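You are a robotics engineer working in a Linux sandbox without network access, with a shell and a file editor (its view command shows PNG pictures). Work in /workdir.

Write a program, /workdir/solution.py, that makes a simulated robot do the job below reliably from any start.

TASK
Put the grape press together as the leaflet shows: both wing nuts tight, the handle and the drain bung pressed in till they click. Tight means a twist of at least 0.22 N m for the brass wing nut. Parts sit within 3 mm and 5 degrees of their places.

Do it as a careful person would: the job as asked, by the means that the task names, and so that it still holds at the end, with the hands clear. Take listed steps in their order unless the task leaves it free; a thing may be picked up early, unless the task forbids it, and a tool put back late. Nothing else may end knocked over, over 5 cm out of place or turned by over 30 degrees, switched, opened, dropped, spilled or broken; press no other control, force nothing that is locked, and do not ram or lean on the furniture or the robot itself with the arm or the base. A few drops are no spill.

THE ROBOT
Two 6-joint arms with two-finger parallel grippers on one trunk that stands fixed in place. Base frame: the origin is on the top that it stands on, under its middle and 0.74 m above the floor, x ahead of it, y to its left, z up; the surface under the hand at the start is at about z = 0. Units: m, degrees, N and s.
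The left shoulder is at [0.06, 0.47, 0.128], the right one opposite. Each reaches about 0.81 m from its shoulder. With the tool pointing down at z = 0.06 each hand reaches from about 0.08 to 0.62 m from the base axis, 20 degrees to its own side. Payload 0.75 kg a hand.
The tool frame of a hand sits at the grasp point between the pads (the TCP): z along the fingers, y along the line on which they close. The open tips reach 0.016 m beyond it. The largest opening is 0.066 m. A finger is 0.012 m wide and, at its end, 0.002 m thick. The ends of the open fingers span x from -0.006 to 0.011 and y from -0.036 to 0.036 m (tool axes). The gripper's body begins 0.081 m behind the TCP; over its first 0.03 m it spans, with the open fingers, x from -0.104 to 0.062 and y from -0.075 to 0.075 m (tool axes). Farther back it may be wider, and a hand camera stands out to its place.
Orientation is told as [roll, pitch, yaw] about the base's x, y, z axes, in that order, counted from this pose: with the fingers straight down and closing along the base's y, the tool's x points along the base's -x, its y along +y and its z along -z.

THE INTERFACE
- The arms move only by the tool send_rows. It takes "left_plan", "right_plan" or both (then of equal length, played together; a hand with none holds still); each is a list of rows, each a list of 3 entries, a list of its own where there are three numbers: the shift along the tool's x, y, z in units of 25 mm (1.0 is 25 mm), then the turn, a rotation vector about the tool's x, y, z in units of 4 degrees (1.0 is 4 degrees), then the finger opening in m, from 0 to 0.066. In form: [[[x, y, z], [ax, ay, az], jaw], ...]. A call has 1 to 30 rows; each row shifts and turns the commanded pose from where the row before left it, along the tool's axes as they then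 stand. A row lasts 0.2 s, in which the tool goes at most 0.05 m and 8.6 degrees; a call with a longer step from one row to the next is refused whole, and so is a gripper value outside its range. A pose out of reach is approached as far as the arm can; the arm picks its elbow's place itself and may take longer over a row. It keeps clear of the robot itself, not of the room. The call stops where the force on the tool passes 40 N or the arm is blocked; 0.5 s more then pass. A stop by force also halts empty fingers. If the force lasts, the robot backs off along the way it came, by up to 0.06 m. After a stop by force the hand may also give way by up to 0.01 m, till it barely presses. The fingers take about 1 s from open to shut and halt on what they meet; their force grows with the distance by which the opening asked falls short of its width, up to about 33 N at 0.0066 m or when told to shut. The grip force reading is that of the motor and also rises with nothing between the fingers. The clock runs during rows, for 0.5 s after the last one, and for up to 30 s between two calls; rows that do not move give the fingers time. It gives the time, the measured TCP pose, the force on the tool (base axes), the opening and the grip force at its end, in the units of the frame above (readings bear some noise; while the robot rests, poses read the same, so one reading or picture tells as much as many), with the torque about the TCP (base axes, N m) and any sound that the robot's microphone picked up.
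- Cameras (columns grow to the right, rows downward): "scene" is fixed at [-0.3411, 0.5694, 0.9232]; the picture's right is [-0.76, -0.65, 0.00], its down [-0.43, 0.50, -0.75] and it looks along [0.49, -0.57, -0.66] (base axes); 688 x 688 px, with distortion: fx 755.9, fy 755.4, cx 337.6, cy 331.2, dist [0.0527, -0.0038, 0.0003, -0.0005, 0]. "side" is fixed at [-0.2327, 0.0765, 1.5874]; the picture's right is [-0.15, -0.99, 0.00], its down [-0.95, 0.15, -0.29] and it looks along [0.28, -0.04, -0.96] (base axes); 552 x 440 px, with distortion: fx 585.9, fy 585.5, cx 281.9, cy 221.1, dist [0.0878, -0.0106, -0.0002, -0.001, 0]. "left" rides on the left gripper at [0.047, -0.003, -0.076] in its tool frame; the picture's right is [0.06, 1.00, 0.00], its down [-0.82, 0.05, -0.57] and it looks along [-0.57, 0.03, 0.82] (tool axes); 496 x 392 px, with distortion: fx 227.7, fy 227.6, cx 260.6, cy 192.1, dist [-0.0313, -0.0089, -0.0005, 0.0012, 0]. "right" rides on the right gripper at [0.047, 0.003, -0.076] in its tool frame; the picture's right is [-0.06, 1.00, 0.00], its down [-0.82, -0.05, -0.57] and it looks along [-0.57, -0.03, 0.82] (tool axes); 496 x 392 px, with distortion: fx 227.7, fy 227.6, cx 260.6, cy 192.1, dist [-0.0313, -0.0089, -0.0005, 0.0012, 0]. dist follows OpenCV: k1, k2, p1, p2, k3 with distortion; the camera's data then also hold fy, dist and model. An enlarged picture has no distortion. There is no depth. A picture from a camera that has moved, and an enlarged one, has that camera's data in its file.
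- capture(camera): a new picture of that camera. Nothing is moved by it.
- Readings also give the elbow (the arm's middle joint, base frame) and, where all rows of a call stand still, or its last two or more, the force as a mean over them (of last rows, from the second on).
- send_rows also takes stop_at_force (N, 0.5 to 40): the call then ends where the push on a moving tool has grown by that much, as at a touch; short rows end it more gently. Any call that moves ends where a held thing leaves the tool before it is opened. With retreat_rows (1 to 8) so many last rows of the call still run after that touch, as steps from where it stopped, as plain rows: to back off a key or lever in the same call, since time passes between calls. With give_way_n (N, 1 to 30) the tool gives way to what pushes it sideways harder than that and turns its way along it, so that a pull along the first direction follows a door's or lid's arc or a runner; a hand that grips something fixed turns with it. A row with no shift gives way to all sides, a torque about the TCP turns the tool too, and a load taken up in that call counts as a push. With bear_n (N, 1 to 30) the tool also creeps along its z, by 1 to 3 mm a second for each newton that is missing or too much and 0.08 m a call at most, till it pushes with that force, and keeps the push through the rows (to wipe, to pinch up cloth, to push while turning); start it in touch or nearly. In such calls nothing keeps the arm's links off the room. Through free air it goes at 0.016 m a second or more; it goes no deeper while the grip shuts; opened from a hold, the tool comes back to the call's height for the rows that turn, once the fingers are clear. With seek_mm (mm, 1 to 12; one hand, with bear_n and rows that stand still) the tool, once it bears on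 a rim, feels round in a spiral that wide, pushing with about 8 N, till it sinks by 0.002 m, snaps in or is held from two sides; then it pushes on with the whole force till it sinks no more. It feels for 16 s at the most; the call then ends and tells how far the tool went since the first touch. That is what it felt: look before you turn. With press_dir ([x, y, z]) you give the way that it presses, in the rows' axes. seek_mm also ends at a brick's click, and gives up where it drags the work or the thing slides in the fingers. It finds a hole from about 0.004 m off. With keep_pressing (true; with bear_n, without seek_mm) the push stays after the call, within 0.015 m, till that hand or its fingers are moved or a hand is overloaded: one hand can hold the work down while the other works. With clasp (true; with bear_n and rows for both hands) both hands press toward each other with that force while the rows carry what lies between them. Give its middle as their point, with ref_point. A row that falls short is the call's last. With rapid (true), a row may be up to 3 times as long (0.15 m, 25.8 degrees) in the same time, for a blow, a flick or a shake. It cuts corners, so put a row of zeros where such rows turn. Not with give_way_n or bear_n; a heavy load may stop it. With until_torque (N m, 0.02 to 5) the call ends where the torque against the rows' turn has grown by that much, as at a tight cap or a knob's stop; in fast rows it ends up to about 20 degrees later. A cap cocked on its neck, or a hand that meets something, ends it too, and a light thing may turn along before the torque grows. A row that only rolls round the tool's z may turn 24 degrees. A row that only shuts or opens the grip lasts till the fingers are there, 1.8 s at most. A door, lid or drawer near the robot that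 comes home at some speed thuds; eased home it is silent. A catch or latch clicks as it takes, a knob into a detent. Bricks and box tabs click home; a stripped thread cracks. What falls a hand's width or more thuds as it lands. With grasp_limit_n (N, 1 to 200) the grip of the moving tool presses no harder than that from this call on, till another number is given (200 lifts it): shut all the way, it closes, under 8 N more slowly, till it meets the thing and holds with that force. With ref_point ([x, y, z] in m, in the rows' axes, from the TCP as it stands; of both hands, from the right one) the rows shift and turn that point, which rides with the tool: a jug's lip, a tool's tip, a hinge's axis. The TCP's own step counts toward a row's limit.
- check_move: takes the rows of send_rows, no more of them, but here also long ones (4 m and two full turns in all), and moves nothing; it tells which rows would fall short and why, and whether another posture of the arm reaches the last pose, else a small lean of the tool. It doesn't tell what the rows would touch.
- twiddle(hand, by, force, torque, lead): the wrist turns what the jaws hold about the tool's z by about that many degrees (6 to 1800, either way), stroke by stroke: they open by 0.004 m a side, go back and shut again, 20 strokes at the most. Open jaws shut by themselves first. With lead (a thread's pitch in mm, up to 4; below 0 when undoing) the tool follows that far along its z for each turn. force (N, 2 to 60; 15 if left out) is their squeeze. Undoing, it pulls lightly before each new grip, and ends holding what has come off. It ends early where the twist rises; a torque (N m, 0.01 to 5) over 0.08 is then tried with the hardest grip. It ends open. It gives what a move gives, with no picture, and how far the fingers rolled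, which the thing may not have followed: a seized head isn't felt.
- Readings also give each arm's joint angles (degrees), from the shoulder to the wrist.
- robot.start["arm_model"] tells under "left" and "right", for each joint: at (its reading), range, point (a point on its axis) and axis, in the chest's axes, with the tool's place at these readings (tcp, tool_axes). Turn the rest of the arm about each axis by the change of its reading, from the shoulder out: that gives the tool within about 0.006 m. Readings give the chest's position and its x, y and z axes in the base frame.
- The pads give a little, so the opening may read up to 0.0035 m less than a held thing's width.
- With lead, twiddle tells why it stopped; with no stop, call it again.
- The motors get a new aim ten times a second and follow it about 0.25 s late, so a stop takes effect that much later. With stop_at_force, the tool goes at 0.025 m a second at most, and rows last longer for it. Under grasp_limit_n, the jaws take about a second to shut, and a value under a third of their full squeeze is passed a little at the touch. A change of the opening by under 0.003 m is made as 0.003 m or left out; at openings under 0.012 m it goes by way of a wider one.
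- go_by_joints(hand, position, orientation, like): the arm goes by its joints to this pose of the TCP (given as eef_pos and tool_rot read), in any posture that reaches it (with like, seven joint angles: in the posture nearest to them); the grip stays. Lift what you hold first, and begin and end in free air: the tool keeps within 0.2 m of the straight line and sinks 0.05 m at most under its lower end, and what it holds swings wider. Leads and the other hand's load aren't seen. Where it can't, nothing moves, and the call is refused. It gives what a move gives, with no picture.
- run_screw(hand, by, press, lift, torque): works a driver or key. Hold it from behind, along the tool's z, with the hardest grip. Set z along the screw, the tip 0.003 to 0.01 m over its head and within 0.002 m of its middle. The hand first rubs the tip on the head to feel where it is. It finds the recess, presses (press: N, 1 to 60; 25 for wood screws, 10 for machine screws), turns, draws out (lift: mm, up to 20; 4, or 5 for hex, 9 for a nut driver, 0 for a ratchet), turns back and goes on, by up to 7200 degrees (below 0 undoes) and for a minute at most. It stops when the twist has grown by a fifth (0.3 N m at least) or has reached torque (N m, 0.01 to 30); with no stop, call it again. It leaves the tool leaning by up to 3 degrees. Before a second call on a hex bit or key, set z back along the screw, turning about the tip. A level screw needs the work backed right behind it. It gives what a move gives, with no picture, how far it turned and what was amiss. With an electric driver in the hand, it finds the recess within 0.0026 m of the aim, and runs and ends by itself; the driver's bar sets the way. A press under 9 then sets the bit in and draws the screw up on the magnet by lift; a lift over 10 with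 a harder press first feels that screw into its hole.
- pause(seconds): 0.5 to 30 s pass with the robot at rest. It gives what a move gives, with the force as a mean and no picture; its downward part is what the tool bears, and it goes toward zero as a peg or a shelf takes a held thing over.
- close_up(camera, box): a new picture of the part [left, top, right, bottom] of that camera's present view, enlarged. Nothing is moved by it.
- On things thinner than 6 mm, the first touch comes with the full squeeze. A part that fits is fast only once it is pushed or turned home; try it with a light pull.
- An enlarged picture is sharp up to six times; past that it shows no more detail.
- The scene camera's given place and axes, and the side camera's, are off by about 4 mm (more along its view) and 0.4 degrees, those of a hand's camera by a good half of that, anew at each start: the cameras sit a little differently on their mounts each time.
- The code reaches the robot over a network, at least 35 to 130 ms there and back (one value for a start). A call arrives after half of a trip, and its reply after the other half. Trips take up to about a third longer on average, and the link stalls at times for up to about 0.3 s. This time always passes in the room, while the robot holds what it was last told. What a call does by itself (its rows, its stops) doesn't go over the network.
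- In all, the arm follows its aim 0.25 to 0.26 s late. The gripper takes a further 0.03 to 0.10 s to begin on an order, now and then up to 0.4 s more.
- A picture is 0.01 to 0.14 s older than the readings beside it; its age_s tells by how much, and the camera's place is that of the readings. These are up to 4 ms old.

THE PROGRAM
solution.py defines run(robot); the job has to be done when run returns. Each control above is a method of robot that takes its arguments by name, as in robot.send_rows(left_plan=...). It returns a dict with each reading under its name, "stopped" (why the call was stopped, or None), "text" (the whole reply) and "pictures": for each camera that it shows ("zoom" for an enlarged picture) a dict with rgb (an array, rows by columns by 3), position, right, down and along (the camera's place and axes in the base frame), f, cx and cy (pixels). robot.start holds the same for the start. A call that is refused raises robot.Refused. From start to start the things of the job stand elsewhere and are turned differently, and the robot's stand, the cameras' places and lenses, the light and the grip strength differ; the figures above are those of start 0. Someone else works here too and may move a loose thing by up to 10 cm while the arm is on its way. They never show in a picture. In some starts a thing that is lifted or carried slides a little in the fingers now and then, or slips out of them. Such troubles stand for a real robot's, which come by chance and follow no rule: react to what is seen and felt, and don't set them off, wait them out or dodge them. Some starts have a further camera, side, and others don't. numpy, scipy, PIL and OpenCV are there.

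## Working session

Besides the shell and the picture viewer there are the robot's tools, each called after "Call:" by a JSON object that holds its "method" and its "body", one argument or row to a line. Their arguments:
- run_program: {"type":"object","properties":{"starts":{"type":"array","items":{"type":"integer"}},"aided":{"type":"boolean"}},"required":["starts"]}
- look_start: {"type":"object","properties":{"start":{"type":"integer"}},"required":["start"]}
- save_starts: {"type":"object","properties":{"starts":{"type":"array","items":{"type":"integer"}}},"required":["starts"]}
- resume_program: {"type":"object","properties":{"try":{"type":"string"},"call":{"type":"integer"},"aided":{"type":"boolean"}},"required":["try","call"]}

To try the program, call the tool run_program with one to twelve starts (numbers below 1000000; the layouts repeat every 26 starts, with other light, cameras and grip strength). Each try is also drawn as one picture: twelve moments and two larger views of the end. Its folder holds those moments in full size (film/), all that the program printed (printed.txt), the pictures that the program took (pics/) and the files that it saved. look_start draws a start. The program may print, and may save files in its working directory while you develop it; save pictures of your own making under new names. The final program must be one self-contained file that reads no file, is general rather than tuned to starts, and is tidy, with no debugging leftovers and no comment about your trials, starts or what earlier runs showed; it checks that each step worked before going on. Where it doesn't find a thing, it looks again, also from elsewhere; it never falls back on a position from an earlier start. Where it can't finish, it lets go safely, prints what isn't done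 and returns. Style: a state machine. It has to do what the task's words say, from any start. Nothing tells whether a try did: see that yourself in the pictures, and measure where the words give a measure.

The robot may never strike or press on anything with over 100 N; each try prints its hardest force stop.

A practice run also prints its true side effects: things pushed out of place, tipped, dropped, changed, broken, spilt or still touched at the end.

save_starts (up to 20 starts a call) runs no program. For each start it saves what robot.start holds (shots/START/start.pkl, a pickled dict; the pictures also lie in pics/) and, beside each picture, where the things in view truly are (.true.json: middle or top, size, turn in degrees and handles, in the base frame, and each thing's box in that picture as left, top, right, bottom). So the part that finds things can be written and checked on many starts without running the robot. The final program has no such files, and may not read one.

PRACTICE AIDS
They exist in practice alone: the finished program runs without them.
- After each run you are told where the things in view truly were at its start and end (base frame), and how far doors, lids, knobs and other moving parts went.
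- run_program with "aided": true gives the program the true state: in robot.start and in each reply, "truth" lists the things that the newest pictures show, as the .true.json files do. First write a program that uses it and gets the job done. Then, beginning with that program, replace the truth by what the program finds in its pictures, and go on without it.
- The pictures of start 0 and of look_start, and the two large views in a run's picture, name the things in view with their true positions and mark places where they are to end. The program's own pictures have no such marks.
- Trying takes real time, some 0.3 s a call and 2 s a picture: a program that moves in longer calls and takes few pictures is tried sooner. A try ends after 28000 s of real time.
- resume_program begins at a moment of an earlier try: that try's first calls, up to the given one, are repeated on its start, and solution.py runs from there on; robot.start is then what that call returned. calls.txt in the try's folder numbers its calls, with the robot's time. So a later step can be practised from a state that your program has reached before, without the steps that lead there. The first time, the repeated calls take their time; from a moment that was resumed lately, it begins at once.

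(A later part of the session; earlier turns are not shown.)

```bash
cd /workdir && for r in 235 252; do ./lg 056_start$r 150 | sed -n '/== bung/,$p' | grep -v '^[0-9]* [0-9]* [0-9]* \[' | head -70; done; for d in runs/05[2346]_*; do echo -n "$(basename $d | sed s/_start/./): "; grep -E '== bung|^[0-9]+ [0-9]+ press ' $d/log.txt | sed -n '/== bung/,$p' | awk '{if($3=="==") printf "g%s%s ",substr($5,1,1),$7; else printf "p%s%s(%s) ",substr($4,1,1),$5,$6}'; echo; done
```

```text
782 1446 == bung right grip 0 0.72 [ 0.45 -0.41  0.01] [ 0.2  -0.    0.01]
785 1457 refit bung [0.3 -2.3 0.7|-0.2 -0.4 -1.9] 0.67 375
787 1462 at [0.1 -0.7 1.9|-0.1 -0.3 -0.1] q [ 29.43   9.5  137.57 -85.77  36.73 130.96]
789 1464 shut [-0.8 -0.4 -0.7|-0.1 0.1 -0.1] 16.30 33.10
793 1477 hold bung [-1.6 -0.3 0.1|-0.4 -0.6 0.1] 0.77 331 w 16.30
795 1479 base [1.9 1.1 0.5|-0.0 -0.1 -0.2] 0.73 119
800 1487 over [0.5 1.0 5.6|0.2 -0.1 -0.2]
801 1489 touch [1.3 3.0 -0.5|0.8 -0.5 0.1]
805 1496 over [-0.0 -0.0 3.8|-0.0 -0.2 0.2]
806 1498 touch [-0.3 1.8 -3.6|0.5 -0.2 0.4]
808 1498 snap plug right [ 0.19 -0.01  0.05] w 16.60
813 1504 refit bung [-0.8 -2.0 0.9|-2.5 2.7 -1.2] 0.69 402
813 1504 seated [0.8 1.2 6.7|-1.8 2.6 -0.0] high 7.14 False
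813 1504 press left 3 0.18 [-74.1   31.17  76.98   0.    71.85  31.24]
819 1525 refit bung [0.8 -1.2 -0.9|0.8 -0.1 -1.1] 0.76 373
832 1542 !! send_rows None ['heard: snap'] [76.5, 88.6] 
835 1546 refit bung [0.0 0.0 -7.3|-0.5 -4.1 -1.9] 0.80 358
835 1546 seated [1.6 0.0 -1.5|-1.4 -1.6 -0.0] high -1.22 True
838 1555 END 20 cpu 107.56
825 1508 == bung right grip 1 2.08 [ 0.06 -0.28  0.01] [ 0.19 -0.    0.01]
827 1518 refit bung [-0.6 -0.7 -0.4|-0.1 -0.2 -0.1] 0.74 362
828 1520 at [-1.6 1.8 -0.8|-0.1 -0.1 0.1] q [124.66  18.92 128.31 -26.3   80.99 162.29]
830 1523 shut [0.4 -0.2 -0.8|-0.1 0.0 -0.1] 16.40 32.60
834 1537 hold bung [1.7 -0.0 2.9|0.3 5.8 0.5] 0.78 292 w 16.40
836 1539 base [0.5 0.4 -1.7|-0.0 -0.1 0.1] 0.72 207
841 1547 over [-0.5 0.4 4.6|0.0 0.0 0.4]
842 1549 touch [1.2 2.6 0.6|1.1 -0.2 -0.0]
846 1555 over [-0.1 0.4 4.5|0.0 -0.1 0.1]
847 1557 touch [0.9 2.5 -1.6|0.8 -0.3 0.2]
849 1557 snap plug right [ 0.19 -0.01  0.05] w 16.40
854 1563 refit bung [-0.3 1.0 -0.1|1.0 0.1 0.1] 0.02 335 0.10 0.09
854 1563 SETBACK check bung the bung is not where it was ['refit_in_seat', 'refit']
858 1566 snap recover right [ 0.16 -0.05  0.12] w 35.30
858 1566 press right 3 0.18 [ 74.34  29.22  80.5    0.    70.28 149.7 ]
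862 1580 refit bung [0.0 0.1 -0.3|0.1 0.1 -0.1] 0.01 374 0.02 0.02
862 1580 SETBACK press bung the bung is not where it was ['refit_in_seat', 'refit']
866 1583 snap recover right [ 0.19 -0.01  0.13] w 27.90
866 1583 press right 9 0.18 [ 74.34  29.22  80.5    0.    70.28 149.7 ]
870 1588 refit bung [0.2 -0.1 -0.1|0.0 -0.0 -0.1] 0.01 369 0.01 0.02
870 1588 SETBACK press bung the bung is not where it was ['refit_in_seat', 'refit']
874 1591 snap recover right [ 0.19 -0.01  0.14] w 27.90
890 1620 search bung 0.00 [(0.68, array([0.18, 0.02, 0.01]), array([0.92, 0.4 , 0.  ])), (0.56, array([0.18, 0.02, 0.01]), array([-0.,  0., -1.])), (0
890 1620 search bung 0.13 [(0.5, array([0.27, 0.04, 0.15]), array([0., 0., 1.])), (0.49, array([0.27, 0.03, 0.14]), array([ 0.63,  0.77, -0.  ])), (0.
890 1620 search bung 0.17 [(0.45, array([0.32, 0.04, 0.18]), array([ 0.45, -0.89,  0.  ])), (0.42, array([0.3 , 0.03, 0.19]), array([-0.,  0.,  1.])),
892 1624 refit bung [-0.1 2.0 -0.3|0.3 0.3 -3.6] 0.77 113 0.81 0.25 0.31
893 1628 share [('l', 0, 99)]
893 1628 == relay bung left grip 32 1.57 [0.16 0.02 0.01] [0.3  0.2  0.01]
896 1645 refit bung [0.3 -0.5 0.8|-0.1 0.1 0.1] 0.87 330
898 1649 at [0.3 -1.8 2.0|-0.3 -0.1 0.3] q [-76.36  21.09 103.26   2.41  40.45  -8.49]
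902 1654 shut [0.8 -1.5 1.5|-0.3 -0.3 0.2] 30.70 32.90
904 1656 hold bung [1.5 -0.6 0.2|0.4 0.4 0.0] 0.88 305 w 30.70
906 1661 hold bung [-0.2 0.1 0.4|0.4 1.0 -0.1] 0.85 298 w 30.70
908 1665 down 3.65
911 1670 share [('l', 0, np.float64(0.2))]
911 1670 == bung left grip 1 0.17 [0.3  0.2  0.01] [ 0.19 -0.    0.01]
913 1676 refit bung [-0.4 -1.0 0.2|-0.2 0.2 0.3] 0.75 369
915 1680 at [-0.1 -0.1 -1.6|-0.2 0.3 0.0] q [-20.48  28.61 109.59 -48.17  76.44 141.18]
918 1684 shut [0.2 -0.3 0.8|-0.2 0.2 -0.3] 16.40 33.00
921 1693 hold bung [-0.0 -0.5 -0.6|-0.3 -0.2 0.2] 0.77 334 w 16.40
923 1695 base [-1.0 -0.1 0.4|0.0 -0.0 0.0] 0.77 196
926 1700 over [-0.3 0.1 4.1|-0.1 -0.0 -0.0]
927 1702 touch [0.9 -2.5 -0.7|-0.6 -0.5 -0.3]
933 1711 over [0.4 -0.6 4.3|-0.4 -0.1 0.1]
934 1713 touch [1.5 -1.7 -0.3|-0.6 -0.4 0.1]
936 1713 snap plug left [ 0.18 -0.    0.05] w 16.40
940 1717 hold bung [-0.2 -0.3 -1.4|0.3 -2.2 0.3] 0.79 349 w 16.40
942 1719 base [-1.5 0.0 0.3|-0.1 -0.0 -0.1] 0.78 188
947 1727 over [-0.3 -0.0 2.3|0.2 0.1 -0.0]
948 1729 touch [0.6 -2.7 0.1|-0.9 -0.2 0.0]
952 1735 over [-0.2 0.4 3.6|0.1 -0.1 0.2]
953 1737 touch [1.0 1.6 -4.4|0.0 -0.3 0.1]
955 1737 snap plug left [0.18 0.   0.05] w 16.40
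960 1743 refit bung [-1.1 -1.6 0.5|1.5 1.1 0.5] 0.76 390
960 1743 seated [-1.6 0.4 6.1|1.4 0.9 -0.0] high 6.33 False
960 1743 press left 3 0.18 [ -74.64   31.03   77.4     0.     71.57 -149.69]
964 1758 refit bung [0.3 0.5 -0.2|-0.1 -0.0 -0.1] 0.76 367
976 1773 !! send_rows None ['heard: snap'] [77.9, 87.6] 
979 1777 refit bung [0.1 0.1 -6.8|-1.0 -2.0 -0.1] 0.78 352
979 1777 seated [-1.2 1.0 -1.0|0.3 -1.2 0.0] high -0.80 True
982 1786 END 20 cpu 159.98
052.145: gr5 pr3(0.18) 
052.147: gr1 pr3(0.18) 
052.148: gr1 pl3(0.18) 
052.149: gr2 pl3(0.18) 
052.150: gr2 pl3(0.18) 
052.151: gl2 pl3(0.18) 
052.152: gr0 pl3(0.18) 
052.153: gr0 pl3(0.18) 
052.155: gr0 pl3(0.18) 
052.156: gr5 pr3(0.18) 
053.154: gr0 gr1 gr0 pr3(0.18) 
053.157: gr0 pr3(0.18) 
053.158: gr0 pr3(0.18) 
053.159: gr2 pr3(0.18) 
053.160: gr1 pr3(0.06) 
053.161: gr1 pr3(0.18) 
053.162: gr1 pr3(0.18) 
053.165: gr0 pl3(0.18) 
053.168: gr0 pr3(0.18) 
053.169: gr5 pr3(0.18) 
054.173: gr1 pr3(0.18) 
054.174: gr1 pl3(0.18) 
054.181: gr0 pr3(0.18) 
054.183: gr0 pl3(0.18) 
054.186: gr1 pl3(0.18) 
054.189: gr1 pr3(0.18) 
054.190: gr1 pr3(0.18) 
054.192: gr0 gr2 pr3(0.18) 
054.193: gr1 pl3(0.18) 
054.196: gr2 pl3(0.18) 
056.233: gr0 pl3(0.18) 
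056.235: gr0 pl3(0.18) 
056.238: gr5 gr1 pr3(0.18) 
056.241: gr1 pr3(0.18) 
056.245: gr1 pr3(0.18) 
056.248: gr2 pl3(0.18) 
056.251: gr1 gr0 pl3(0.18) 
056.252: gr1 pr3(0.18) pr9(0.18) gl1 pl3(0.18) 
056.254: gr2 pl3(0.18) 
056.258: gr0 pr3(0.18) 
```

```bash
cd /workdir && cat src/f_space.py src/i_plan.py
```

```text
# ---------------------------------------------------------------- clearance and paths

def gaps(balls, solids, far=0.03, floor=0.0):
    """For each set of balls (x, y, z, radius), its least distance from the solids and the bench top."""
    balls = np.asarray(balls)
    least = np.minimum((balls[..., 2] - balls[..., 3]).min(1) - floor, far)
    if not solids:
        return least
    low = balls[..., 2] - balls[..., 3] < max(s.high[2] for s in solids) + far
    owner, balls = np.nonzero(low)[0], balls[low]
    if not len(balls):
        return least
    centres, radii = balls[:, :3], balls[:, 3]
    lows, highs = centres - radii[:, None] - far, centres + radii[:, None] + far
    all_low, all_high = lows.min(0), highs.max(0)
    for solid in solids:
        if np.all(solid.low < all_high) and np.all(solid.high > all_low):
            near = np.flatnonzero(np.all((lows < solid.high) & (highs > solid.low), axis=1))
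            if len(near):
                np.minimum.at(least, owner[near], solid.distance(centres[near]) - radii[near])
    return least


def finger_balls():
    sections = np.array(FINGER_SECTIONS, float)[::-1]
    balls = []
    for z in np.r_[np.arange(16, -25, -3.0), np.arange(-27, -82, -6.0)]:
        x0, x1, y0, y1 = (np.interp(z, sections[:, 0], sections[:, k]) for k in range(1, 5))
        xs = np.linspace(x0, x1, 2 + int((x1 - x0) / 11))
        balls += [(x, y, z, (16 - z) / 40) for x in xs for y in (y0, y1)]
        balls += [(x, (y0 + y1) / 2, z, (16 - z) / 40) for x in (x0, x1) if y1 - y0 > 10]
    return np.array(balls) * MM


FINGER_BALLS = finger_balls()
BODY_BALLS = np.array([(x, y, -92, 14) for x in (-7, 10) for y in np.linspace(-65, 65, 9)]
                      + [(-82, y, z, 25) for y in (-6, 6) for z in (-112, -122)]
                      + [(-50, 0, -126, 18), (48, 0, -87, 16), (30, 0, -95, 14), (0, -25, -112, 20), (0, 25, -112, 20)]
                      + [(0, 0, z, 36) for z in (-128, -152, -176, -200)]) * MM


def hand_balls(width):
    finger = FINGER_BALLS + (0, width / 2, 0, 0)
    return np.vstack([finger, finger * (1, -1, 1, 1), BODY_BALLS])


OPEN_HAND = hand_balls(OPEN)


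def balls_at(T, balls):
    return np.column_stack([place(T, balls[:, :3]), balls[:, 3]])


def arm_balls(arm, q, balls):
    """The balls that ride with the tool, and those of the forearm."""
    T, points, _ = arm.chain(q)
    forearm = np.column_stack([np.linspace(points[2], points[3], 9)[:-1], np.full(8, 0.036)])
    return np.vstack([balls_at(T, balls), forearm])


def path_gaps(arm, path, balls, solids, far=0.03):
    return gaps([arm_balls(arm, q, balls) for q in path], solids, far)


def arched(arm, start, goal, height):
    """The joint line between two postures, with the wrist lifted by a height between its ends."""
    reach = norm(arm.forward(start)[:3, 3] - arm.forward(goal)[:3, 3]) + 2 * height
    count = max(3, math.ceil(max(reach / 0.018, np.abs(goal - start).max() / (5 * DEG))))
    path = []
    for s in np.linspace(0, 1, count + 1):
        lift = height * min(1.0, 6 * s * (1 - s)) if height else 0.0
        eased = s if not height else s * s * (3 - 2 * s)
        q = start + eased * (goal - start)
        if lift:
            d = arm.chain(q)[1][3] - arm.shoulder + UP * lift
            length = min(norm(d), max(0.54 - 0.13 * arm.mass, norm(d - UP * lift)))
            upper, kink = norm(UPPER_ARM), math.atan2(UPPER_ARM[0], UPPER_ARM[2])
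            bend = math.acos((length ** 2 - upper ** 2 - FOREARM ** 2) / (2 * upper * FOREARM))
            lean = (math.acos(min(1.0, d[2] / length)) - kink
                    - math.atan2(FOREARM * math.sin(bend), upper + FOREARM * math.cos(bend)))
            pitch = q[4] + (q[1] + q[2] - lean - bend - kink) * math.cos(q[3])
            pitch = np.clip(pitch, min(q[4], JOINT_MIN[4] + 10 * DEG), max(q[4], JOINT_MAX[4] - 10 * DEG))
            q = np.array([q[0], lean, bend + kink, q[3], pitch, q[5]])
        path.append(q)
    return path


def keeps_clear(arm, path, balls, solids, margin):
    """Whether a path keeps a margin from the solids; near its ends, as much as they allow."""
    found = path_gaps(arm, path, balls, solids, margin)
    tips = np.array([arm.forward(q)[:3, 3] for q in path])
    way = np.r_[0, np.cumsum(np.maximum(np.linalg.norm(np.diff(tips, axis=0), axis=1),
                                        0.1 * np.abs(np.diff(path, axis=0)).max(1)))]
    near_ends = np.minimum(found[0] + 0.15 * np.maximum(way - 0.03, 0), found[-1] + 0.15 * np.maximum(way[-1] - way - 0.03, 0))
    return bool(np.all(found >= np.minimum(margin, 0.8 * near_ends - 0.0005)))


def ways_out(arm, q, balls, solids):
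    """Straight strokes that lead from a posture into freer air, the most promising first."""
    T, here = arm.forward(q), path_gaps(arm, [q], balls, solids)[0]
    shifts = [UP * z for z in (0.05, 0.09, 0.12)]
    shifts += [d * r + UP * z for d in around(24) for r, z in ((0.045, 0.005), (0.09, 0.02))]
    found = []
    for shift in shifts:
        path = arm.straight(q, shifted(T, shift), 0.006)
        if path is not None and arm.strain(path[-1], arm.mass) < max(3.0, arm.strain(q, arm.mass)):
            room = path_gaps(arm, path, balls, solids)
            if room.min() > min(0.75 * here - 0.0005, 0.008):
                found.append((room[-1] + room.min() - 0.05 * norm(shift[:2]) - 0.004 * arm.strain(path[-1], arm.mass), path))
    return [path for _, path in sorted(found, key=lambda pair: -pair[0])]


LEVERS = np.array([0.45, 0.45, 0.35, 0.2, 0.25, 0.1])     # how far each joint moves the hand, in m per radian


def winding_path(arm, start, goal, balls, solids, margin=0.01):
    """A joint path between two trees of clear postures that grow from its ends, or None."""
    ends, random = np.array([start, goal]), np.random.default_rng(0)
    room = path_gaps(arm, ends, balls, solids, margin)
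    most_strain = max(2.5, *(arm.strain(q, arm.mass) for q in ends)) + (6 if start[4] * goal[4] < 0 else 0.5)

    def clear_stretch(a, b):
        path = np.linspace(a, b, 2 + int(norm((b - a) * LEVERS) / 0.008))
        way = np.linalg.norm((path[:, None] - ends) * LEVERS, axis=2)
        least = np.minimum(margin, (0.8 * room - 0.0005 + 0.1 * np.maximum(way - 0.03, 0)).min(1))
        good = (path_gaps(arm, path, balls, solids, margin) >= least) & [arm.strain(q, arm.mass) < most_strain for q in path]
        return path[:max(1, np.argmin(np.r_[good, False]))]

    def grow(tree, target, longest):
        """Extends a tree, which is a list of branches from its root, toward a posture."""
        branch = min(tree, key=lambda branch: norm((branch[-1] - target) * LEVERS))
        step = (target - branch[-1]) * min(1.0, longest / max(1e-9, norm((target - branch[-1]) * LEVERS)))
        stretch = clear_stretch(branch[-1], branch[-1] + step)
        if len(stretch) > 1:
            branch = branch + list(stretch[1:])
            tree.append(branch)
        return branch
    trees = [[start]], [[goal]]
    for index in range(1200):
        own, other = trees[index % 2], trees[1 - index % 2]
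        target = own[random.integers(len(own))][-1] + random.normal(size=6) * random.uniform(0.01, 0.07) / LEVERS
        first = grow(own, target, 0.12)
        second = grow(other, first[-1], 9.0)
        if np.allclose(first[-1], second[-1]):
            path = (first + second[-2::-1])[::1 - 2 * (index % 2)]
            for _ in range(80):
                i, j = np.sort(random.integers(len(path), size=2))
                stretch = clear_stretch(path[i], path[j])
                if j > i + 1 and np.allclose(stretch[-1], path[j]):
                    path[i:j + 1] = stretch
            return path
    return None


def free_path(arm, start, goal, balls, solids, margin=0.02):
    """A joint path that keeps clear of the solids, or None."""
    def bridge(out, into):
        for height in (0, 0.03, 0.06, 0.1, 0.15, 0.2):
            middle = arched(arm, out[-1], into[-1], height)
            if keeps_clear(arm, middle, balls, solids, margin):
                return out[:-1] + middle + into[-2::-1]
        return None
    path = bridge([start], [goal])
    if path is None:
        outs, intos = ([[q]] + ways_out(arm, q, balls, solids)[:4] for q in (start, goal))
        pairs = sorted(itertools.product(range(len(outs)), range(len(intos))), key=sum)[1:]
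        path = next(filter(None, (bridge(outs[i], intos[j]) for i, j in pairs)), None)
    return path


def any_path(*task):
    return free_path(*task) or winding_path(*task)


# ---------------------------------------------------------------- planning a transfer

BACK_OFF, NUT_BACK_OFF, LIFT, STROKE = 0.04, 0.014, 0.028, 180 * DEG
NEVER = 1e3


class Stop:
    """A place to take or leave a thing: its pose, and the postures backed off from it, at it, and with it lifted."""

    def __init__(self, cost=NEVER, T=None, back=None, at=None, lifted=None):
        self.cost, self.T, self.back, self.at, self.lifted = cost, T, back, at, lifted


def near(solids, point, reach=0.4):
    return [s for s in solids if np.all(s.low < point + reach) and np.all(s.high > point - reach)]


def reachable_stops(arm, grip, poses, lift, back_off, roll):
    for T in poses:
        tool = T @ grip.T
        for at in arm.postures(tool) if tool[2, 2] < 0.1 else ():
            back = arm.posture_near(tool @ pose(-Z * back_off), at)
            lifted = arm.posture_near(raised(tool, lift), at, 60 * DEG)
            if back is not None and lifted is not None and at[5] + roll < JOINT_MAX[5]:
                cost = max(arm.strain(back), arm.strain(at, grip.mass), arm.strain(lifted, grip.mass))
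                if cost < 5:
                    yield Stop(cost, T, back, at, lifted)


def best_stop(arm, grip, poses, lift, solids, opening, surcharge=0.0, back_off=BACK_OFF, roll=0.0):
    """The easiest stop for a thing at one of the poses among the solids, with some roll of the wrist to spare."""
    best, open_hand, shut_hand = Stop(), hand_balls(opening), hand_balls(grip.width)
    for stop in sorted(reachable_stops(arm, grip, poses, lift, back_off, roll), key=lambda stop: stop.cost):
        if stop.cost >= best.cost:
            break
        tool = stop.T @ grip.T
        sweep = [arm_balls(arm, q, open_hand) for q in np.linspace(stop.at, stop.back, 4)]
        sweep += [arm_balls(arm, arm.solve(raised(tool, s * lift), stop.at + s * (stop.lifted - stop.at)), shut_hand)
                  for s in np.linspace(0, 1, 2 + int(lift / 0.02))[1:]]
        room = min(gaps(sweep, near(solids, tool[:3, 3]), 0.01, floor=-0.005).min(), gaps(sweep[:1], []).min() * 3)
        guarded = gaps([balls_at(arm.forward(q - arm.offsets), OPEN_HAND) for q in (stop.at, stop.back)], GUARDED, floor=-1).min()
        stop.cost += (max(0.0, 0.009 - room) / 0.004) ** 2 + (max(0.0, 0.004 - guarded) / 0.003) ** 2
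        if room > 1.5 * MM and stop.cost < best.cost:
            best = stop
    best.cost += surcharge
    return best


class Transfer:
    """One arm's way to bring a thing from where it is to its seat, or to the pose `rest` on the bench."""

    def __init__(self, arm, thing, grip, take, leave, rest=None):
        self.arm, self.thing, self.grip, self.take, self.leave = arm, thing, grip, take, leave
        self.cost, self.rest = grip.cost + take.cost + leave.cost, rest
        if self.cost < NEVER:
            self.cost += 0.05 * travel_time(arm, take.lifted, leave.lifted) + 0.8 * (min(take.lifted[4], leave.lifted[4]) < 0)


def resting_poses(kind, set_down, xs, ys, yaw_step):
    rest, tip = set_down
    yaws = np.arange(0, 360 if min(rest[2, 2], tip[2, 2]) < 0.99 else 180 if kind.turns else 1, yaw_step) * DEG
    return [flat_pose(x, y, yaw) @ rest for x, y, yaw in itertools.product(xs, ys, yaws)]


def clears_bench(kind, grip, T):
    """Whether the hand stays above the bench with a thing at the pose T."""
    return gaps([balls_at(alike @ grip.T, hand_balls(grip.opening)) for alike in kind.alike(T)], [], floor=-0.0035).max() > 0


def cheapest(options):
    return min(options, key=lambda option: option.cost)


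class Planner(Cell):
    """Chooses the arm, the grip and the postures for a transfer."""

    def __init__(self, robot):
        super().__init__(robot)
        self.attempts = Counter()

    def ways(self, kind):
        return [(arm, grip) for arm in self.arms for grip in kind.grips]

    def parts_to_come(self, kind):
        """The solids of the parts that will be in the press by the time that a kind of part is wanted."""
        filled = [thing.seat for thing in self.things]
        seats = itertools.takewhile(lambda seat: seat.kind is not kind, SEATS)
        return [solid.moved(self.base.T @ seat.T) for seat in seats if seat not in filled for solid in seat.kind.solids]

    def takes(self, thing, T=None, solids=None, wanted=None):
        """For each arm and grip, the stop that takes a thing; `wanted` tells which of them are worth working out."""
        poses = thing.kind.alike(thing.T if T is None else T)
        solids = self.solids(thing) if solids is None else solids
        return [best_stop(arm, grip, poses, LIFT, solids, grip.opening, thing.failures[arm, grip] + thing.failures[arm])
                if worth else Stop() for (arm, grip), worth in zip(self.ways(thing.kind), wanted or itertools.repeat(True))]

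    def among_best(self, kind, stops, count=8):
        """For each arm and grip, whether its stop is one of the easiest."""
        costs = [stop.cost + grip.cost for stop, (_, grip) in zip(stops, self.ways(kind))]
        return [cost < NEVER and cost <= min(min(costs) + 5, sorted(costs)[count - 1]) for cost in costs]

    def leave(self, arm, grip, seat, solids):
        """The stop that leaves a part at its seat."""
        T, surcharge = raised(self.base.T @ seat.T, seat.slide), self.attempts[seat, arm, grip]
        if seat.kind is not NUT:
            return best_stop(arm, grip, seat.kind.alike(T), seat.lift, solids, grip.release, surcharge)
        poses = [T @ flat_pose(0, 0, yaw * DEG) for yaw in range(0, 360, 15)]
        roll = STROKE + 12 * DEG if grip.T[2, 2] < -math.cos(7 * DEG) else 0.0
        stop = best_stop(arm, grip, poses, seat.lift, solids, grip.release, 0.0, NUT_BACK_OFF, roll)
        stop.cost = 2.5 * stop.cost + surcharge
        return stop

    def leaves(self, seat, solids):
        return [self.leave(arm, grip, seat, solids) if grip.fits else Stop() for arm, grip in self.ways(seat.kind)]

    def transfer(self, thing, takes, leaves):
        return cheapest(Transfer(arm, thing, grip, take, leave)
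                        for (arm, grip), take, leave in zip(self.ways(thing.kind), takes, leaves))

    def pick_up(self, thing, stops):
        """The easiest of some stops, as a transfer that leads nowhere yet."""
        return self.transfer(thing, stops, [Stop(0, lifted=stop.lifted) for stop in stops])

    def room_at(self, kind, poses, solids, rises):
        balls = kind.balls[::max(1, len(kind.balls) // 60)]
        return np.min([gaps([balls_at(raised(T, z), balls) for T in poses], solids, 0.05, -1) for z in rises], 0)

    def spots(self, thing, set_down, least=0.02):
        """Resting poses for a part on free places of the bench, with the room around each."""
        kind = thing.kind
        found = resting_poses(kind, set_down, np.arange(0.1, 0.54, 0.03), np.arange(-0.54, 0.55, 0.03), 45)
        room = self.room_at(kind, found, self.solids(thing) + [tube(125, 0, 200).moved(self.base.T)], (-0.035, 0, 0.035))
        return [(T, gap) for T, gap in zip(found, room) if gap > least]

    def tight_spots(self, thing, set_down):
        """Resting poses between the two arms at which a part just fits in."""
        kind = thing.kind
        found = resting_poses(kind, set_down, np.arange(0.08, 0.42, 0.015), np.arange(-0.12, 0.13, 0.015), 22.5)
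        room = self.room_at(kind, found, self.solids(thing) + self.parts_to_come(kind), (0, 0.035))
        return [(T, gap / 2) for T, gap in zip(found, room) if gap > 0.01]

    def relay(self, thing, leaves, spots, worst=NEVER):
        """A transfer to one of the places that `spots` gives, from which one of the stops `leaves` is within reach.

        The way on from there counts no more than `worst`.  A fallen part that cannot be stood up from where it is
        goes to a place from which it can.
        """
        kind, best, least_cost = thing.kind, None, NEVER
        ways = self.ways(kind)
        righting = np.zeros(len(ways), bool)
        for rest, tip in kind.set_downs:
            able = [clears_bench(kind, grip, rest @ tip) for _, grip in ways]
            takes = self.takes(thing, wanted=able)
            if rest is kind.rests[0]:
                righting |= able
            else:
                leaves = [Stop(0, lifted=self.home(arm)) if good else Stop() for (arm, _), good in zip(ways, righting & able)]
            if cheapest(takes).cost < NEVER:
                break
        else:
            return None, NEVER
        ends = [self.pick_up(thing, stops) for stops in (takes, leaves)]
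        solids, wanted = self.solids(thing) + self.parts_to_come(kind), [self.among_best(kind, stops) for stops in (takes, leaves)]

        def guess(spot):
            reach = [norm(spot[0][:2, 3] - end.arm.shoulder[:2]) for end in ends if end.cost < NEVER]
            return max(0.48, *reach) + max(0.0, 0.27 - min(reach)) - 2 * spot[1] + 0.05 * norm(spot[0][:2, 3] - thing.T[:2, 3])
        for index, (T, room) in enumerate(sorted(spots(thing, (rest, tip)), key=guess)[:250]):
            first = self.transfer(thing, takes, self.takes(thing, T @ tip, solids, wanted[0]))
            first.rest, cost = T, first.cost + (0.05 - room) / 0.02
            if cost < least_cost:
                cost += min(worst, self.transfer(thing, self.takes(thing, T, solids, wanted[1]), leaves).cost)
            if cost < least_cost:
                best, least_cost = first, cost
            if least_cost < ends[0].cost + min(worst, ends[1].cost) + 1.5 + index / 12:
                break
        return best, least_cost

    def crowds(self, beam):
        """Whether the loose beam reaches over or close to the press or another part."""
        others = [s for thing in self.things if thing is not beam and thing.kind.grips for s in thing.solids()]
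        shadow = [balls_at(raised(beam.T, z), BEAM.balls) for z in (-0.04, 0)]
        return gaps(shadow, others + self.base.solids(), floor=-1).min() < 0.02

    def will_be_shut_in(self, thing):
        """Whether a loose part lies so close to the press that it will be hard to take once the press has grown."""
        coming = self.parts_to_come(thing.kind)
        if thing.checked is thing.T or not coming or norm(thing.T[:2, 3] - self.base.T[:2, 3]) > 0.2 + thing.kind.radius:
            return False
        fixed = self.solids(*[other for other in self.things if other.kind.grips and not other.seat])
        now, later = (cheapest(self.takes(thing, solids=solids)).cost for solids in (fixed, fixed + coming))
        if later < max(2.5, now + 1):
            thing.checked = thing.T
        return thing.checked is not thing.T

    def share_out(self, seats):
        """The transfer for the first of some like seats that leaves easy parts for the others, and that seat's stops."""
        things, leaves = self.loose(seats[0].kind), []
        fitting = [grip.fits for _, grip in self.ways(seats[0].kind)]
        solids = self.solids(*things[:len(things) == 1])
        for seat in seats:
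            leaves.append(self.leaves(seat, solids))
            solids = solids + [solid.moved(self.base.T @ seat.T) for solid in seat.kind.solids]
        options = [[self.transfer(thing, takes, stops) for stops in leaves]
                   for thing, takes in ((thing, self.takes(thing, wanted=fitting)) for thing in things)]
        rows, columns = linear_sum_assignment([[min(option.cost, 12) for option in row] for row in options])
        LOG('share', [(options[r][k].arm.hand[0], STAVE.grips.index(options[r][k].grip) if seats[0].kind is STAVE else 0, round(min(options[r][k].cost, 99), 1)) for k, r in sorted(zip(columns, rows))])  #D
        return options[rows[np.argmin(columns)]][0], leaves[0]


def carried_balls(kind, hold, width):
    return np.vstack([hand_balls(width), balls_at(hold, kind.balls)])
```

```bash
cd /workdir && for r in 056_start235 056_start252 056_start233 056_start258 056_start254 056_start248; do echo $r; ./lg $r 150 | sed -n '/== bung/,$p' | tac | sed '/ press /q' | tac | cut -c1-100; done; grep -n FINGER_SECTIONS -A6 src/e_arm.py | head -24
```

```text
056_start235
813 1504 press left 3 0.18 [-74.1   31.17  76.98   0.    71.85  31.24]
819 1525 refit bung [0.8 -1.2 -0.9|0.8 -0.1 -1.1] 0.76 373
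827 1536 6 [ 0.25 -0.77 -1.82] [ 0.8 -6.5 12.4]
828 1537 9 [ 0.15 -0.75 -2.79] [ 1.7 -4.5 13.9]
829 1538 12 [ 0.04 -0.36 -3.61] [  2.  -10.   17.9]
830 1540 15 [-0.63 -0.22 -4.1 ] [ 0.6 -5.1 19.8]
831 1541 18 [-2.36 -0.21 -5.69] [-1.6 -0.7 20.8]
832 1542 !! send_rows None ['heard: snap'] [76.5, 88.6] 
832 1542 21 [-1.94 -0.42 -7.8 ] [  2.5 -10.3  27.5]
835 1546 refit bung [0.0 0.0 -7.3|-0.5 -4.1 -1.9] 0.80 358
835 1546 seated [1.6 0.0 -1.5|-1.4 -1.6 -0.0] high -1.22 True
838 1555 END 20 cpu 107.56
056_start252
960 1743 press left 3 0.18 [ -74.64   31.03   77.4     0.     71.57 -149.69]
964 1758 refit bung [0.3 0.5 -0.2|-0.1 -0.0 -0.1] 0.76 367
972 1769 6 [-1.45  1.29 -2.14] [-4.3 12.4  8.9]
973 1770 9 [-0.83  1.34 -2.96] [-2.8 12.7 11.9]
974 1771 12 [-1.07  1.16 -3.36] [ 1.3 -4.  19.2]
975 1772 15 [-1.45  1.92 -4.89] [ 1.7 -4.4 20.8]
976 1773 !! send_rows None ['heard: snap'] [77.9, 87.6] 
976 1773 18 [-1.89  2.12 -7.54] [-2.6  6.8 23.2]
979 1777 refit bung [0.1 0.1 -6.8|-1.0 -2.0 -0.1] 0.78 352
979 1777 seated [-1.2 1.0 -1.0|0.3 -1.2 0.0] high -0.80 True
982 1786 END 20 cpu 159.98
056_start233
810 1489 press left 3 0.18 [-74.61  30.48  78.23   0.    71.28   2.29]
816 1509 refit bung [0.6 2.1 0.4|0.3 -0.2 -2.0] 0.74 386
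824 1520 6 [-0.14 -0.31 -3.74] [-2.1  7.   7.4]
825 1522 9 [ 0.58  0.07 -4.26] [ 2.5 -4.1 14.7]
826 1523 12 [ 0.02  0.63 -5.33] [ 0.7 -3.4 17.6]
827 1524 15 [ 0.13  0.31 -5.72] [ 2.  -5.6 21.6]
828 1525 18 [ 0.1   0.51 -8.08] [-0.5  0.2 24. ]
829 1526 !! send_rows None ['heard: snap'] [77.8, 87.7] 
829 1526 21 [-0.22  0.45 -9.47] [-1.7  3.1 26. ]
832 1530 refit bung [-0.1 -0.3 -8.1|-2.8 -0.6 -0.9] 0.76 359
832 1530 seated [0.3 0.3 -1.1|-2.9 0.2 0.0] high -0.62 True
835 1539 END 20 cpu 95.88
056_start258
899 1631 press right 3 0.18 [73.2  22.27 91.97  0.   65.76 -2.65]
902 1640 refit bung [-0.4 2.3 0.4|-0.1 -0.1 1.1] 0.75 381
908 1648 6 [ 0.39 -0.78 -1.94] [-1.1 -7.2  7.7]
909 1649 9 [ 0.93 -0.6  -2.83] [ 0.7  1.6 13.1]
910 1650 12 [-0.13 -0.48 -3.84] [-0.9 -5.1 12.4]
911 1651 15 [-0.13 -0.5  -4.24] [ 2.4  6.2 20.2]
912 1652 !! send_rows None ['heard: snap'] [87.6, 91.9] 
912 1652 18 [-0.37 -0.9  -7.73] [ 1.8  6.  22.2]
915 1657 refit bung [-0.0 0.1 -7.1|1.1 -1.2 1.8] 0.74 355
915 1657 seated [-0.7 -0.8 -1.9|0.9 -0.3 0.0] high -1.78 True
918 1666 END 20 cpu 107.96
056_start254
1045 1932 press left 3 0.18 [-71.39  13.79 105.13   0.    61.08  33.67]
1052 1955 refit bung [0.1 -1.2 -0.0|0.0 0.1 -0.3] 0.70 376
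1060 1966 6 [ 0.72  0.29 -1.73] [ 1.2 -0.9 10.5]
1061 1967 9 [ 0.69  0.35 -2.69] [ 0.8 -0.7 12.8]
1062 1968 12 [ 0.13  0.27 -3.22] [-0.4  0.3 15.6]
1063 1970 15 [-0.16  0.72 -3.88] [-0.4  1.1 16.6]
1064 1971 !! send_rows None ['heard: snap'] [104.3, 87.5] 
1064 1971 18 [-0.98  1.69 -7.64] [-0.2  2.2 19.4]
1067 1974 refit bung [0.3 -0.2 -7.0|-3.9 -1.7 -0.2] 0.70 345
1067 1974 seated [0.9 -0.5 -0.4|-2.7 -1.8 0.0] high 0.10 True
1070 1983 END 20 cpu 128.98
056_start248
883 1585 press left 3 0.18 [-75.49  30.06  78.99   0.    70.95  29.06]
888 1602 refit bung [0.6 0.9 1.0|0.0 -0.3 -0.0] 0.75 391
896 1613 6 [-0.03  1.83 -0.44] [-4.5 15.3  8.4]
897 1614 9 [-0.26  1.58 -1.51] [-3.5 11.3 12.7]
898 1615 12 [-0.29  1.58 -1.92] [-0.6  2.1 18.5]
899 1616 !! send_rows None ['heard: snap'] [77.6, 89.1] 
899 1616 15 [-1.35  2.14 -5.02] [ 0.2 -1.1 18.4]
902 1620 refit bung [-0.0 -0.1 -4.8|-2.7 -1.9 -0.5] 0.78 367
902 1620 seated [0.3 -0.4 -0.0|-0.4 -2.9 -0.0] high 0.42 True
905 1629 END 20 cpu 97.56
18:FINGER_SECTIONS = [(16, -4, 8.5, 0, 2), (-46, -23, 28, 3.5, 22), (-53, -25, 30.5, 4, 23), (-60, -24, 27, 4.5, 23),
19-                   (-81, -14, 18, 5, 23)]
20:FINGERS = [in_mm(hull([(x, side * y, z) for z, x0, x1, y0, y1 in FINGER_SECTIONS
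21-                       for x in (x0, x1) for y in (y0, y1)], BLACK)) for side in (1, -1)]
22-
23-
24-def finger_edges():
25-    """The edges at which the open fingers stand out against the bench in their own camera."""
26-    corners = np.array([(-12.3, 2.3, -25), (-0.9, 0, 16), (9, 0, 16), (9, 1.3, 16), (17.2, 13.6, -20)]) * MM + Y * OPEN / 2
```

```bash
cd /workdir && cat src/e_arm.py
```

```text
# ---------------------------------------------------------------- the arms

UPPER_ARM, FOREARM, WRIST = np.array([0.05955, 0, 0.3]), 0.3, 0.1997
JOINT_MIN = np.array([-171, -100, 22, -171, -101, -171]) * DEG
JOINT_MAX = np.array([171, 66, 170, 171, 122, 171]) * DEG
FINGERS_DOWN = np.diag([-1.0, 1.0, -1.0])
OPEN = 0.066
ROW_TIME = 0.2

LINK_MASSES = np.array([0.79, 0.32, 0.41, 0.115, 0.6])
SAG = np.array([0, 0.2, 0.1, 0.9, 0.8, 0]) * DEG           # per N m of the arm's own weight
GIVE = np.array([0.42, 0.42, 0.25, 1.5, 1.5, 2.0]) * DEG   # per N m of load
PLAY = np.array([0.22, 0.52, 0.25, 0.25, 0.28, 0.38]) * DEG
PLAY_GROWTH = np.array([0, 0.1, 0.08, 0, 0, 0]) * DEG      # per N m
CREEP = np.array([0.1, 0.14, 0.12, 0.2, 0.15, 0.22]) * DEG  # per second, at full play

FINGER_SECTIONS = [(16, -4, 8.5, 0, 2), (-46, -23, 28, 3.5, 22), (-53, -25, 30.5, 4, 23), (-60, -24, 27, 4.5, 23),
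                   (-81, -14, 18, 5, 23)]
FINGERS = [in_mm(hull([(x, side * y, z) for z, x0, x1, y0, y1 in FINGER_SECTIONS
                       for x in (x0, x1) for y in (y0, y1)], BLACK)) for side in (1, -1)]


def finger_edges():
    """The edges at which the open fingers stand out against the bench in their own camera."""
    corners = np.array([(-12.3, 2.3, -25), (-0.9, 0, 16), (9, 0, 16), (9, 1.3, 16), (17.2, 13.6, -20)]) * MM + Y * OPEN / 2
    edges = np.array([(1, 0), (2, 1), (4, 3), (5, 6), (6, 7), (8, 9)])
    return Mesh(np.vstack([corners, corners * (1, -1, 1)]), [], STEEL, edges, np.tile(-UP, (6, 2, 1)),
                np.ones(6, bool), np.full(6, STEEL))


def least_bend(mass):
    """The elbow angle below which the joints' friction reads as a force that comes near to stopping the arm."""
    return (60 + 70 * mass) * DEG


def shoulder_torque(q, mass):
    """The torque in N m that holds the arm up with a load."""
    slope = q[1] + q[2]
    elbow, forearm = UPPER_ARM[0] * math.cos(q[1]) + UPPER_ARM[2] * math.sin(q[1]), FOREARM * math.sin(slope)
    hand = math.cos(slope) * math.cos(q[3]) * math.sin(q[4]) + math.sin(slope) * math.cos(q[4])
    return 9.81 * (1.982 * elbow + 1.167 * forearm + 0.0712 * hand + 1.75 * mass * (elbow + forearm + 0.21 * hand))


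class Stopped(Exception):
    """A move was cut short."""


def angles_of(R):
    return Rotation.from_matrix(R @ FINGERS_DOWN).as_euler("xyz", degrees=True).tolist()


class Arm:
    """One arm: its kinematics, its calibration, and moves that make up for sag and friction.

    Joint vectors are true angles, that is readings plus the calibrated offsets.
    """

    def __init__(self, robot, hand):
        self.robot, self.hand = robot, hand
        self.side = 1 if hand == "left" else -1
        self.shoulder = np.add(robot.start["chest position"], robot.start["arm_model"][hand]["point"][1])
        self.offsets, self.mount_error = np.zeros(6), np.zeros(6)
        self.bias, self.more_play = np.zeros(6), np.zeros(6)
        self.jaw, self.load, self.push, self.aim = OPEN, None, None, None
        self.clicked, self.dropped, self.adrift, self.daring = False, False, True, 13 * DEG
        self.read(robot.start)
        self.lens = self.nominal_mount = self.white = None

    # kinematics

    def chain(self, q):
        """The tool's pose, and a point on and the direction of each joint's axis."""
        R1 = rot_z(q[0])
        elbow = self.shoulder + R1 @ rot_y(q[1]) @ UPPER_ARM
        R3 = R1 @ rot_y(q[1] + q[2])
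        wrist = elbow + R3[:, 2] * FOREARM
        R4 = R3 @ rot_z(q[3])
        R6 = R4 @ rot_y(q[4]) @ rot_z(q[5])
        return (pose(wrist + R6[:, 2] * WRIST, R6), np.array([self.shoulder, self.shoulder, elbow, wrist, wrist, wrist]),
                np.array([UP, R1[:, 1], R1[:, 1], R3[:, 2], R4[:, 1], R6[:, 2]]))

    def forward(self, q):
        return self.chain(q)[0]

    def jacobian(self, q, point=None):
        T, points, axes = self.chain(q)
        return np.vstack([np.cross(axes, (T[:3, 3] if point is None else point) - points).T, axes.T])

    def postures(self, T):
        """The joint vectors within the limits that put the tool at T."""
        d = T[:3, 3] - T[:3, 2] * WRIST - self.shoulder
        upper, kink = norm(UPPER_ARM), math.atan2(UPPER_ARM[0], UPPER_ARM[2])
        cosine = (d @ d - upper ** 2 - FOREARM ** 2) / (2 * upper * FOREARM)
        if abs(cosine) > 1:
            return []
        bend, waist = math.acos(cosine), math.atan2(d[1], d[0])
        lean = (math.atan2(math.hypot(d[0], d[1]), d[2]) - kink
                - math.atan2(FOREARM * math.sin(bend), upper + FOREARM * cosine))
        M = (rot_z(waist) @ rot_y(lean + bend + kink)).T @ T[:3, :3]
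        roll, pitch, spin = math.atan2(M[1, 2], M[0, 2]), math.acos(min(1.0, M[2, 2])), math.atan2(M[2, 1], -M[2, 0])
        both = [np.array([waist, lean, bend + kink, *w])
                for w in ((roll, pitch, spin), (wrap(roll + math.pi), -pitch, wrap(spin + math.pi)))]
        return [q for q in both if self.allows(q)]

    def allows(self, q):
        return bool(np.all((q - self.offsets >= JOINT_MIN) & (q - self.offsets <= JOINT_MAX)))

    def strain(self, q, mass=0.0):
        """How awkward a posture is: stretched, overloaded, folded, near a limit, or with a straight or twisted wrist."""
        margin = np.minimum(q - self.offsets - JOINT_MIN, JOINT_MAX - q + self.offsets).min()
        excess = np.array([(least_bend(mass) - q[2]) / DEG / (13 - 12 * mass), (shoulder_torque(q, mass) - 9.6) / 0.5,
                           (q[2] / DEG - 138) / 12, (12 - margin / DEG) / 6, (28 - abs(q[4]) / DEG) / 12,
                           (abs(q[3]) / DEG - 50) / 70])
        return float((np.maximum(excess, 0) ** 2).sum())

    def posture_near(self, T, q, within=40 * DEG):
        return next((p for p in self.postures(T) if np.abs(p - q).max() < within), None)

    def solve(self, T, q, weight=1e-3):
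        """The joint vector near q that suits the pose T best."""
        start, scale = q, np.array([1, 1, 1, 0.1, 0.1, 0.1])
        for _ in range(4):
            J = self.jacobian(q) * scale[:, None]
            q = q + np.linalg.solve(J.T @ J + weight ** 2 * np.eye(6),
                                    J.T @ (offset(self.forward(q), T) * scale) + weight ** 2 * (start - q))
        return q

    def straight(self, q, T, step=0.01):
        """Joint vectors along the straight line from q to the pose T, or None where there are none."""
        start = self.forward(q)
        way = offset(start, T)
        count = max(1, math.ceil(max(norm(way[:3]) / step, norm(way[3:]) / (5 * DEG))))
        path = [q]
        for k in range(1, count + 1):
            path.append(self.posture_near(nudged(start, way * k / count), path[-1], 25 * DEG))
            if path[-1] is None:
                return None
        return path

    # readings

    def read(self, reply):
        angles = np.radians(reply[self.hand + "_joint angles"])[[0, 1, 3, 4, 5, 6]]
        angles[[0, 3, 5]] *= -self.side
        R = Rotation.from_euler("xyz", reply[self.hand + "_tool_rot"], degrees=True).as_matrix() @ FINGERS_DOWN
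        self.reading = self.solve(pose(reply[self.hand + "_eef_pos"], R), angles, 0.1)
        self.width = reply[self.hand + "_width"]
        self.force = np.array(reply[self.hand + "_force"])
        self.reply = reply
        self.clicked |= any(line.startswith("heard") and ("snap" in line or "click" in line) for line in reply["text"].splitlines())

    @property
    def q(self):
        return self.reading + self.offsets

    @property
    def tool(self):
        return self.forward(self.q)

    @property
    def mass(self):
        return self.load[0] if self.load else 0.0

    @property
    def mount(self):
        return nudged(self.nominal_mount, self.mount_error)

    def camera(self, reading):
        return self.forward(reading + self.offsets) @ self.mount

    def read_mount(self):
        self.read(self.robot.pause(seconds=3.0))
        self.lens = Picture(self.robot.capture(camera=self.hand)["pictures"][self.hand])
        self.nominal_mount = inverse(self.forward(self.reading)) @ self.lens.camera

    def photo(self, box=None):
        """A new picture of the hand camera, or an enlarged part of it."""
        if box is None:
            data = self.robot.capture(camera=self.hand)["pictures"][self.hand]
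        else:
            data = self.robot.close_up(camera=self.hand, box=[int(v) for v in box])["pictures"]["zoom"]
        picture = Picture(data, white=self.white)
        self.reading = self.solve(picture.camera @ inverse(self.nominal_mount), self.reading, 0.01)
        picture.arm, picture.reading, picture.width = self, self.reading, self.width
        return picture

    def fingers(self, T, width):
        return [(mesh, T @ pose((0, side * width / 2, 0))) for mesh, side in zip(FINGERS, (1, -1))]

    # moves

    def command(self, q, drag):
        """The joint command that holds the arm at q; drag, from -1 to 1, is the friction to be overcome."""
        T, points, axes = self.chain(q)
        shoulder, elbow, wrist = points[0], points[2], points[3]
        centres = np.array([shoulder + 0.68 * (elbow - shoulder), elbow + 0.35 * (wrist - elbow),
                            elbow + 0.83 * (wrist - elbow), wrist + 0.045 * T[:3, 2], wrist + 0.11 * T[:3, 2]])
        levers = np.cross(axes, UP) * 9.81
        carried = np.triu(np.ones((6, 6)))[:, 1:] * LINK_MASSES
        own = np.einsum("jk,jki,ji->j", carried, centres[None] - points[:, None], levers)
        load = np.zeros(6)
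        if self.load is not None:
            mass, centre = self.load
            load = mass * np.einsum("ji,ji->j", place(T, centre) - points, levers)
        if self.push is not None:
            force, point = self.push
            load = load - np.cross(axes, place(T, point) - points) @ force
        play = PLAY + PLAY_GROWTH * np.abs(own + load) + self.more_play
        command = q - self.offsets - SAG * own - GIVE * load + self.bias + drag * play
        return np.clip(command, JOINT_MIN - 2 * DEG, JOINT_MAX + 2 * DEG)

    def go_by_joints(self, command):
        like = np.insert(np.degrees(command) * (-self.side, 1, 1, -self.side, 1, -self.side), 2, 0)
        aim = self.forward(command)
        self.read(self.robot.go_by_joints(hand=self.hand, position=aim[:3, 3].tolist(),
                                          orientation=angles_of(aim[:3, :3]), like=like.tolist()))
        self.aim, self.adrift = aim, bool(self.reply["stopped"])

    def take_aim(self):
        """Sets the commanded pose outright, so that later rows start from a known one."""
        self.aim, self.adrift = self.forward(self.reading), True
        with contextlib.suppress(self.robot.Refused):
            self.go_by_joints(self.command(self.q, 0))

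    def shed_drift(self):
        """A large bias tells that the commanded pose has drifted, so that is set anew."""
        if np.abs(self.bias).max() > 0.55 * DEG:
            self.bias, self.adrift = 0.3 * self.bias, True

    def paced(self, path, speed):
        """The path cut into one joint vector per row, easing in and out."""
        path = np.array(path)
        poses = [self.forward(q) for q in path]
        cost = [max(norm(d[:3]) / 0.036, norm(d[3:]) / (7.4 * DEG), np.abs(b - a).max() / (10 * DEG))
                for a, b, d in zip(path, path[1:], map(offset, poses, poses[1:]))]
        speed = np.broadcast_to(speed, len(path))
        at = np.r_[0, np.cumsum(cost / np.minimum(speed[1:], speed[:-1]))]
        count = math.ceil(at[-1] + 0.9) if at[-1] > 0.5 else 1
        steps = np.ones(count)
        steps[[0, -1]] = 0.5
        marks = np.r_[0, np.cumsum(steps)] / steps.sum() * at[-1]
        return np.stack([np.interp(marks, at, column) for column in path.T], 1)

    def stretched(self, bend):
        return bend < least_bend(self.mass) - self.daring

    def stepped(self, marks):
        """Where the arm is stretched, lets shoulder and elbow take turns, so that their friction does not add up."""
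        out = [marks[0]]
        for first in range(0, len(marks) - 1, 3):
            stretch = marks[first:first + 4]
            a, b = stretch[0], stretch[-1]
            if not self.stretched(min(a[2], b[2])) or (b[1] - a[1]) * (b[2] - a[2]) >= 0:
                out += list(stretch[1:])
                continue
            middle, corner = (a + b) / 2, (a + b) / 2
            corner[1:3] = np.minimum(a, b)[1:3]
            corner = self.solve(shifted(self.forward(middle), self.chain(corner)[1][3] - self.chain(middle)[1][3]), corner)
            out += [a + s * (corner - a) for s in (0, 0.25, 0.75, 1, 1, 1)] + [corner + s * (b - corner) for s in (0.25, 0.75, 1, 1)]
        return np.array(out)

    def play(self, rows, aim, **options):
        """Sends rows that end at the pose `aim`, and tells why they were stopped, if they were.

        A stop or a pose out of reach shifts the commanded pose, so that is then set anew.
        """
        self.read(self.robot.send_rows(**{self.hand + "_plan": rows}, **options))
        self.aim, stopped = aim, self.reply["stopped"]
        self.dropped |= "left the" in (stopped or "")
        if stopped or "out of reach" in self.reply["text"]:
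            self.take_aim()
            return stopped or "out of reach"
        return None

    def send(self, aims, **options):
        if self.adrift:
            self.take_aim()
        marks = [self.aim]
        for aim in aims:
            before, way = marks[-1], offset(marks[-1], aim)
            count = max(1, math.ceil(max(norm(way[:3]) / 0.049, norm(way[3:]) / (8.5 * DEG))))
            marks += [nudged(before, way * (k + 1) / count) for k in range(count)]
        steps = [inverse(a) @ b for a, b in zip(marks, marks[1:])]
        rows = [[(step[:3, 3] / 0.025).tolist(), (turn_vector(step[:3, :3]) / (4 * DEG)).tolist(), self.jaw] for step in steps]
        for first in range(0, len(rows), 30):
            stopped = self.play(rows[first:first + 30], marks[min(first + 30, len(rows))], **options)
            if stopped:
                if "force" in stopped and self.q[2] < least_bend(self.mass) + 5 * DEG:
                    self.daring = max(self.daring - 9 * DEG, -5 * DEG)
                raise Stopped(stopped)

    def follow(self, path, speed=1.0, **options):
        """Moves along the joint vectors of a path and comes to rest at its end."""
        self.track(self.stepped(self.paced(path, speed)), **options)

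    def sway_to(self, T, point, sway, twist=0.0, turning=0.13, rows=28, period=7):
        """A short move to T, during which a point in the tool's axes swings by `sway` and twists to and fro.

        The direction of the swing turns, so that the point crosses its middle from all sides.
        """
        J = self.jacobian(self.q, place(self.tool, point))[[0, 1, 2, 5]] * np.array([1, 1, 0.5, 0.1])[:, None]
        share = J.T * np.array([1, 0.002, 0.5, 1, 1, 1])[:, None]
        phase = np.arange(rows + 1) * 2 * math.pi / period
        size = np.interp(np.linspace(0, 1, rows + 1), [0, 0.1, 0.85, 1], [0, 0.7, 1.2, 0])
        way = np.sin(phase) * np.exp(1j * (turning * phase + np.random.uniform(0, 6.3)))
        wanted = size * np.array([sway * way.real, sway * way.imag, 0 * phase, 0.1 * twist * np.sin(0.62 * phase)])
        swaying = share @ np.linalg.solve(J @ share + 1e-4 * np.eye(4), wanted)
        self.track(self.solve(T, self.q) + swaying.T, learn=False, sinking=True, relax=False)

    def track(self, marks, learn=True, relax=True, sinking=False, **options):
        """Plays one joint vector per row."""
        marks = np.vstack([marks[:1], marks, marks[-1:]])
        steps = np.vstack([np.zeros(6), np.diff(marks, axis=0), np.zeros(6)])
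        drags = np.clip((steps[:-2] + 1.01 * steps[1:-1] + steps[2:]) / (3 * ROW_TIME * CREEP), -1, 1)
        if sinking:
            drags[:, 1] = 1
        else:
            taking_turns = self.stretched(marks[1:, 2]) & (drags[:, 1] * drags[:, 2] < 0.01)
            drags[taking_turns, 1:3] = np.clip(drags[taking_turns, 1:3].sum(1, keepdims=True), -1, 1)
        aims = [self.forward(self.command(q, drag)) for q, drag in zip(marks[1:], drags)]
        if relax:
            aims.append(self.forward(self.command(marks[-1], 0)))
        self.send(aims, **options)
        miss = marks[-1] - self.q
        if learn and np.abs(miss).max() < 4 * DEG and norm(offset(self.tool, self.forward(marks[-1]))[:3]) < 11 * MM:
            miss = np.clip(miss, -0.6 * DEG, 0.6 * DEG) * (np.abs(drags[-1]) > 0.5)
            self.bias = np.clip(self.bias + 0.35 * miss, -0.7 * DEG, 0.7 * DEG)
            self.more_play = np.clip(self.more_play + 0.35 * miss * np.sign(drags[-1]), -0.6 * PLAY, PLAY)

    def settle(self, T, points=((0, 0, 0),), tolerance=0.5 * MM, tries=3, height=0.4):
        """Small moves until points, given in the tool's axes, lie where the pose T puts them; height counts less."""
        for attempt in range(tries + 1):
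            miss = np.linalg.norm((place(self.tool, points) - place(T, points)) * (1, 1, height), axis=1).max()
            trail = (trail if attempt else []) + [f6(offset(T, self.tool))]  #D
            if attempt == tries and miss > 2 * MM: LOG('unsettled', *trail, self.bias / DEG, self.more_play / DEG)  #D
            if miss < tolerance or attempt == tries:
                return miss
            self.follow([self.q, self.solve(T, self.q)], 0.3)

    def roll(self, angle, step, **options):
        """Turns the tool about its own z axis; tells whether that ended early."""
        count = math.ceil(abs(angle) / step - 1e-6)
        row = [[0, 0, 0], [0, 0, angle / count / (4 * DEG)], self.jaw]
        return self.play([row] * count, self.aim @ pose(R=rot_z(angle)), **options)

    @property
    def twist(self):
        """The torque that works against a turn of the tool about its z axis."""
        return -float(np.dot(self.reply[self.hand + "_ft_torque"], self.forward(self.reading)[:3, 2]))

    def set_jaw(self, width, **options):
        self.jaw = float(np.clip(width, 0, OPEN))
        self.send([self.aim], **options)
```

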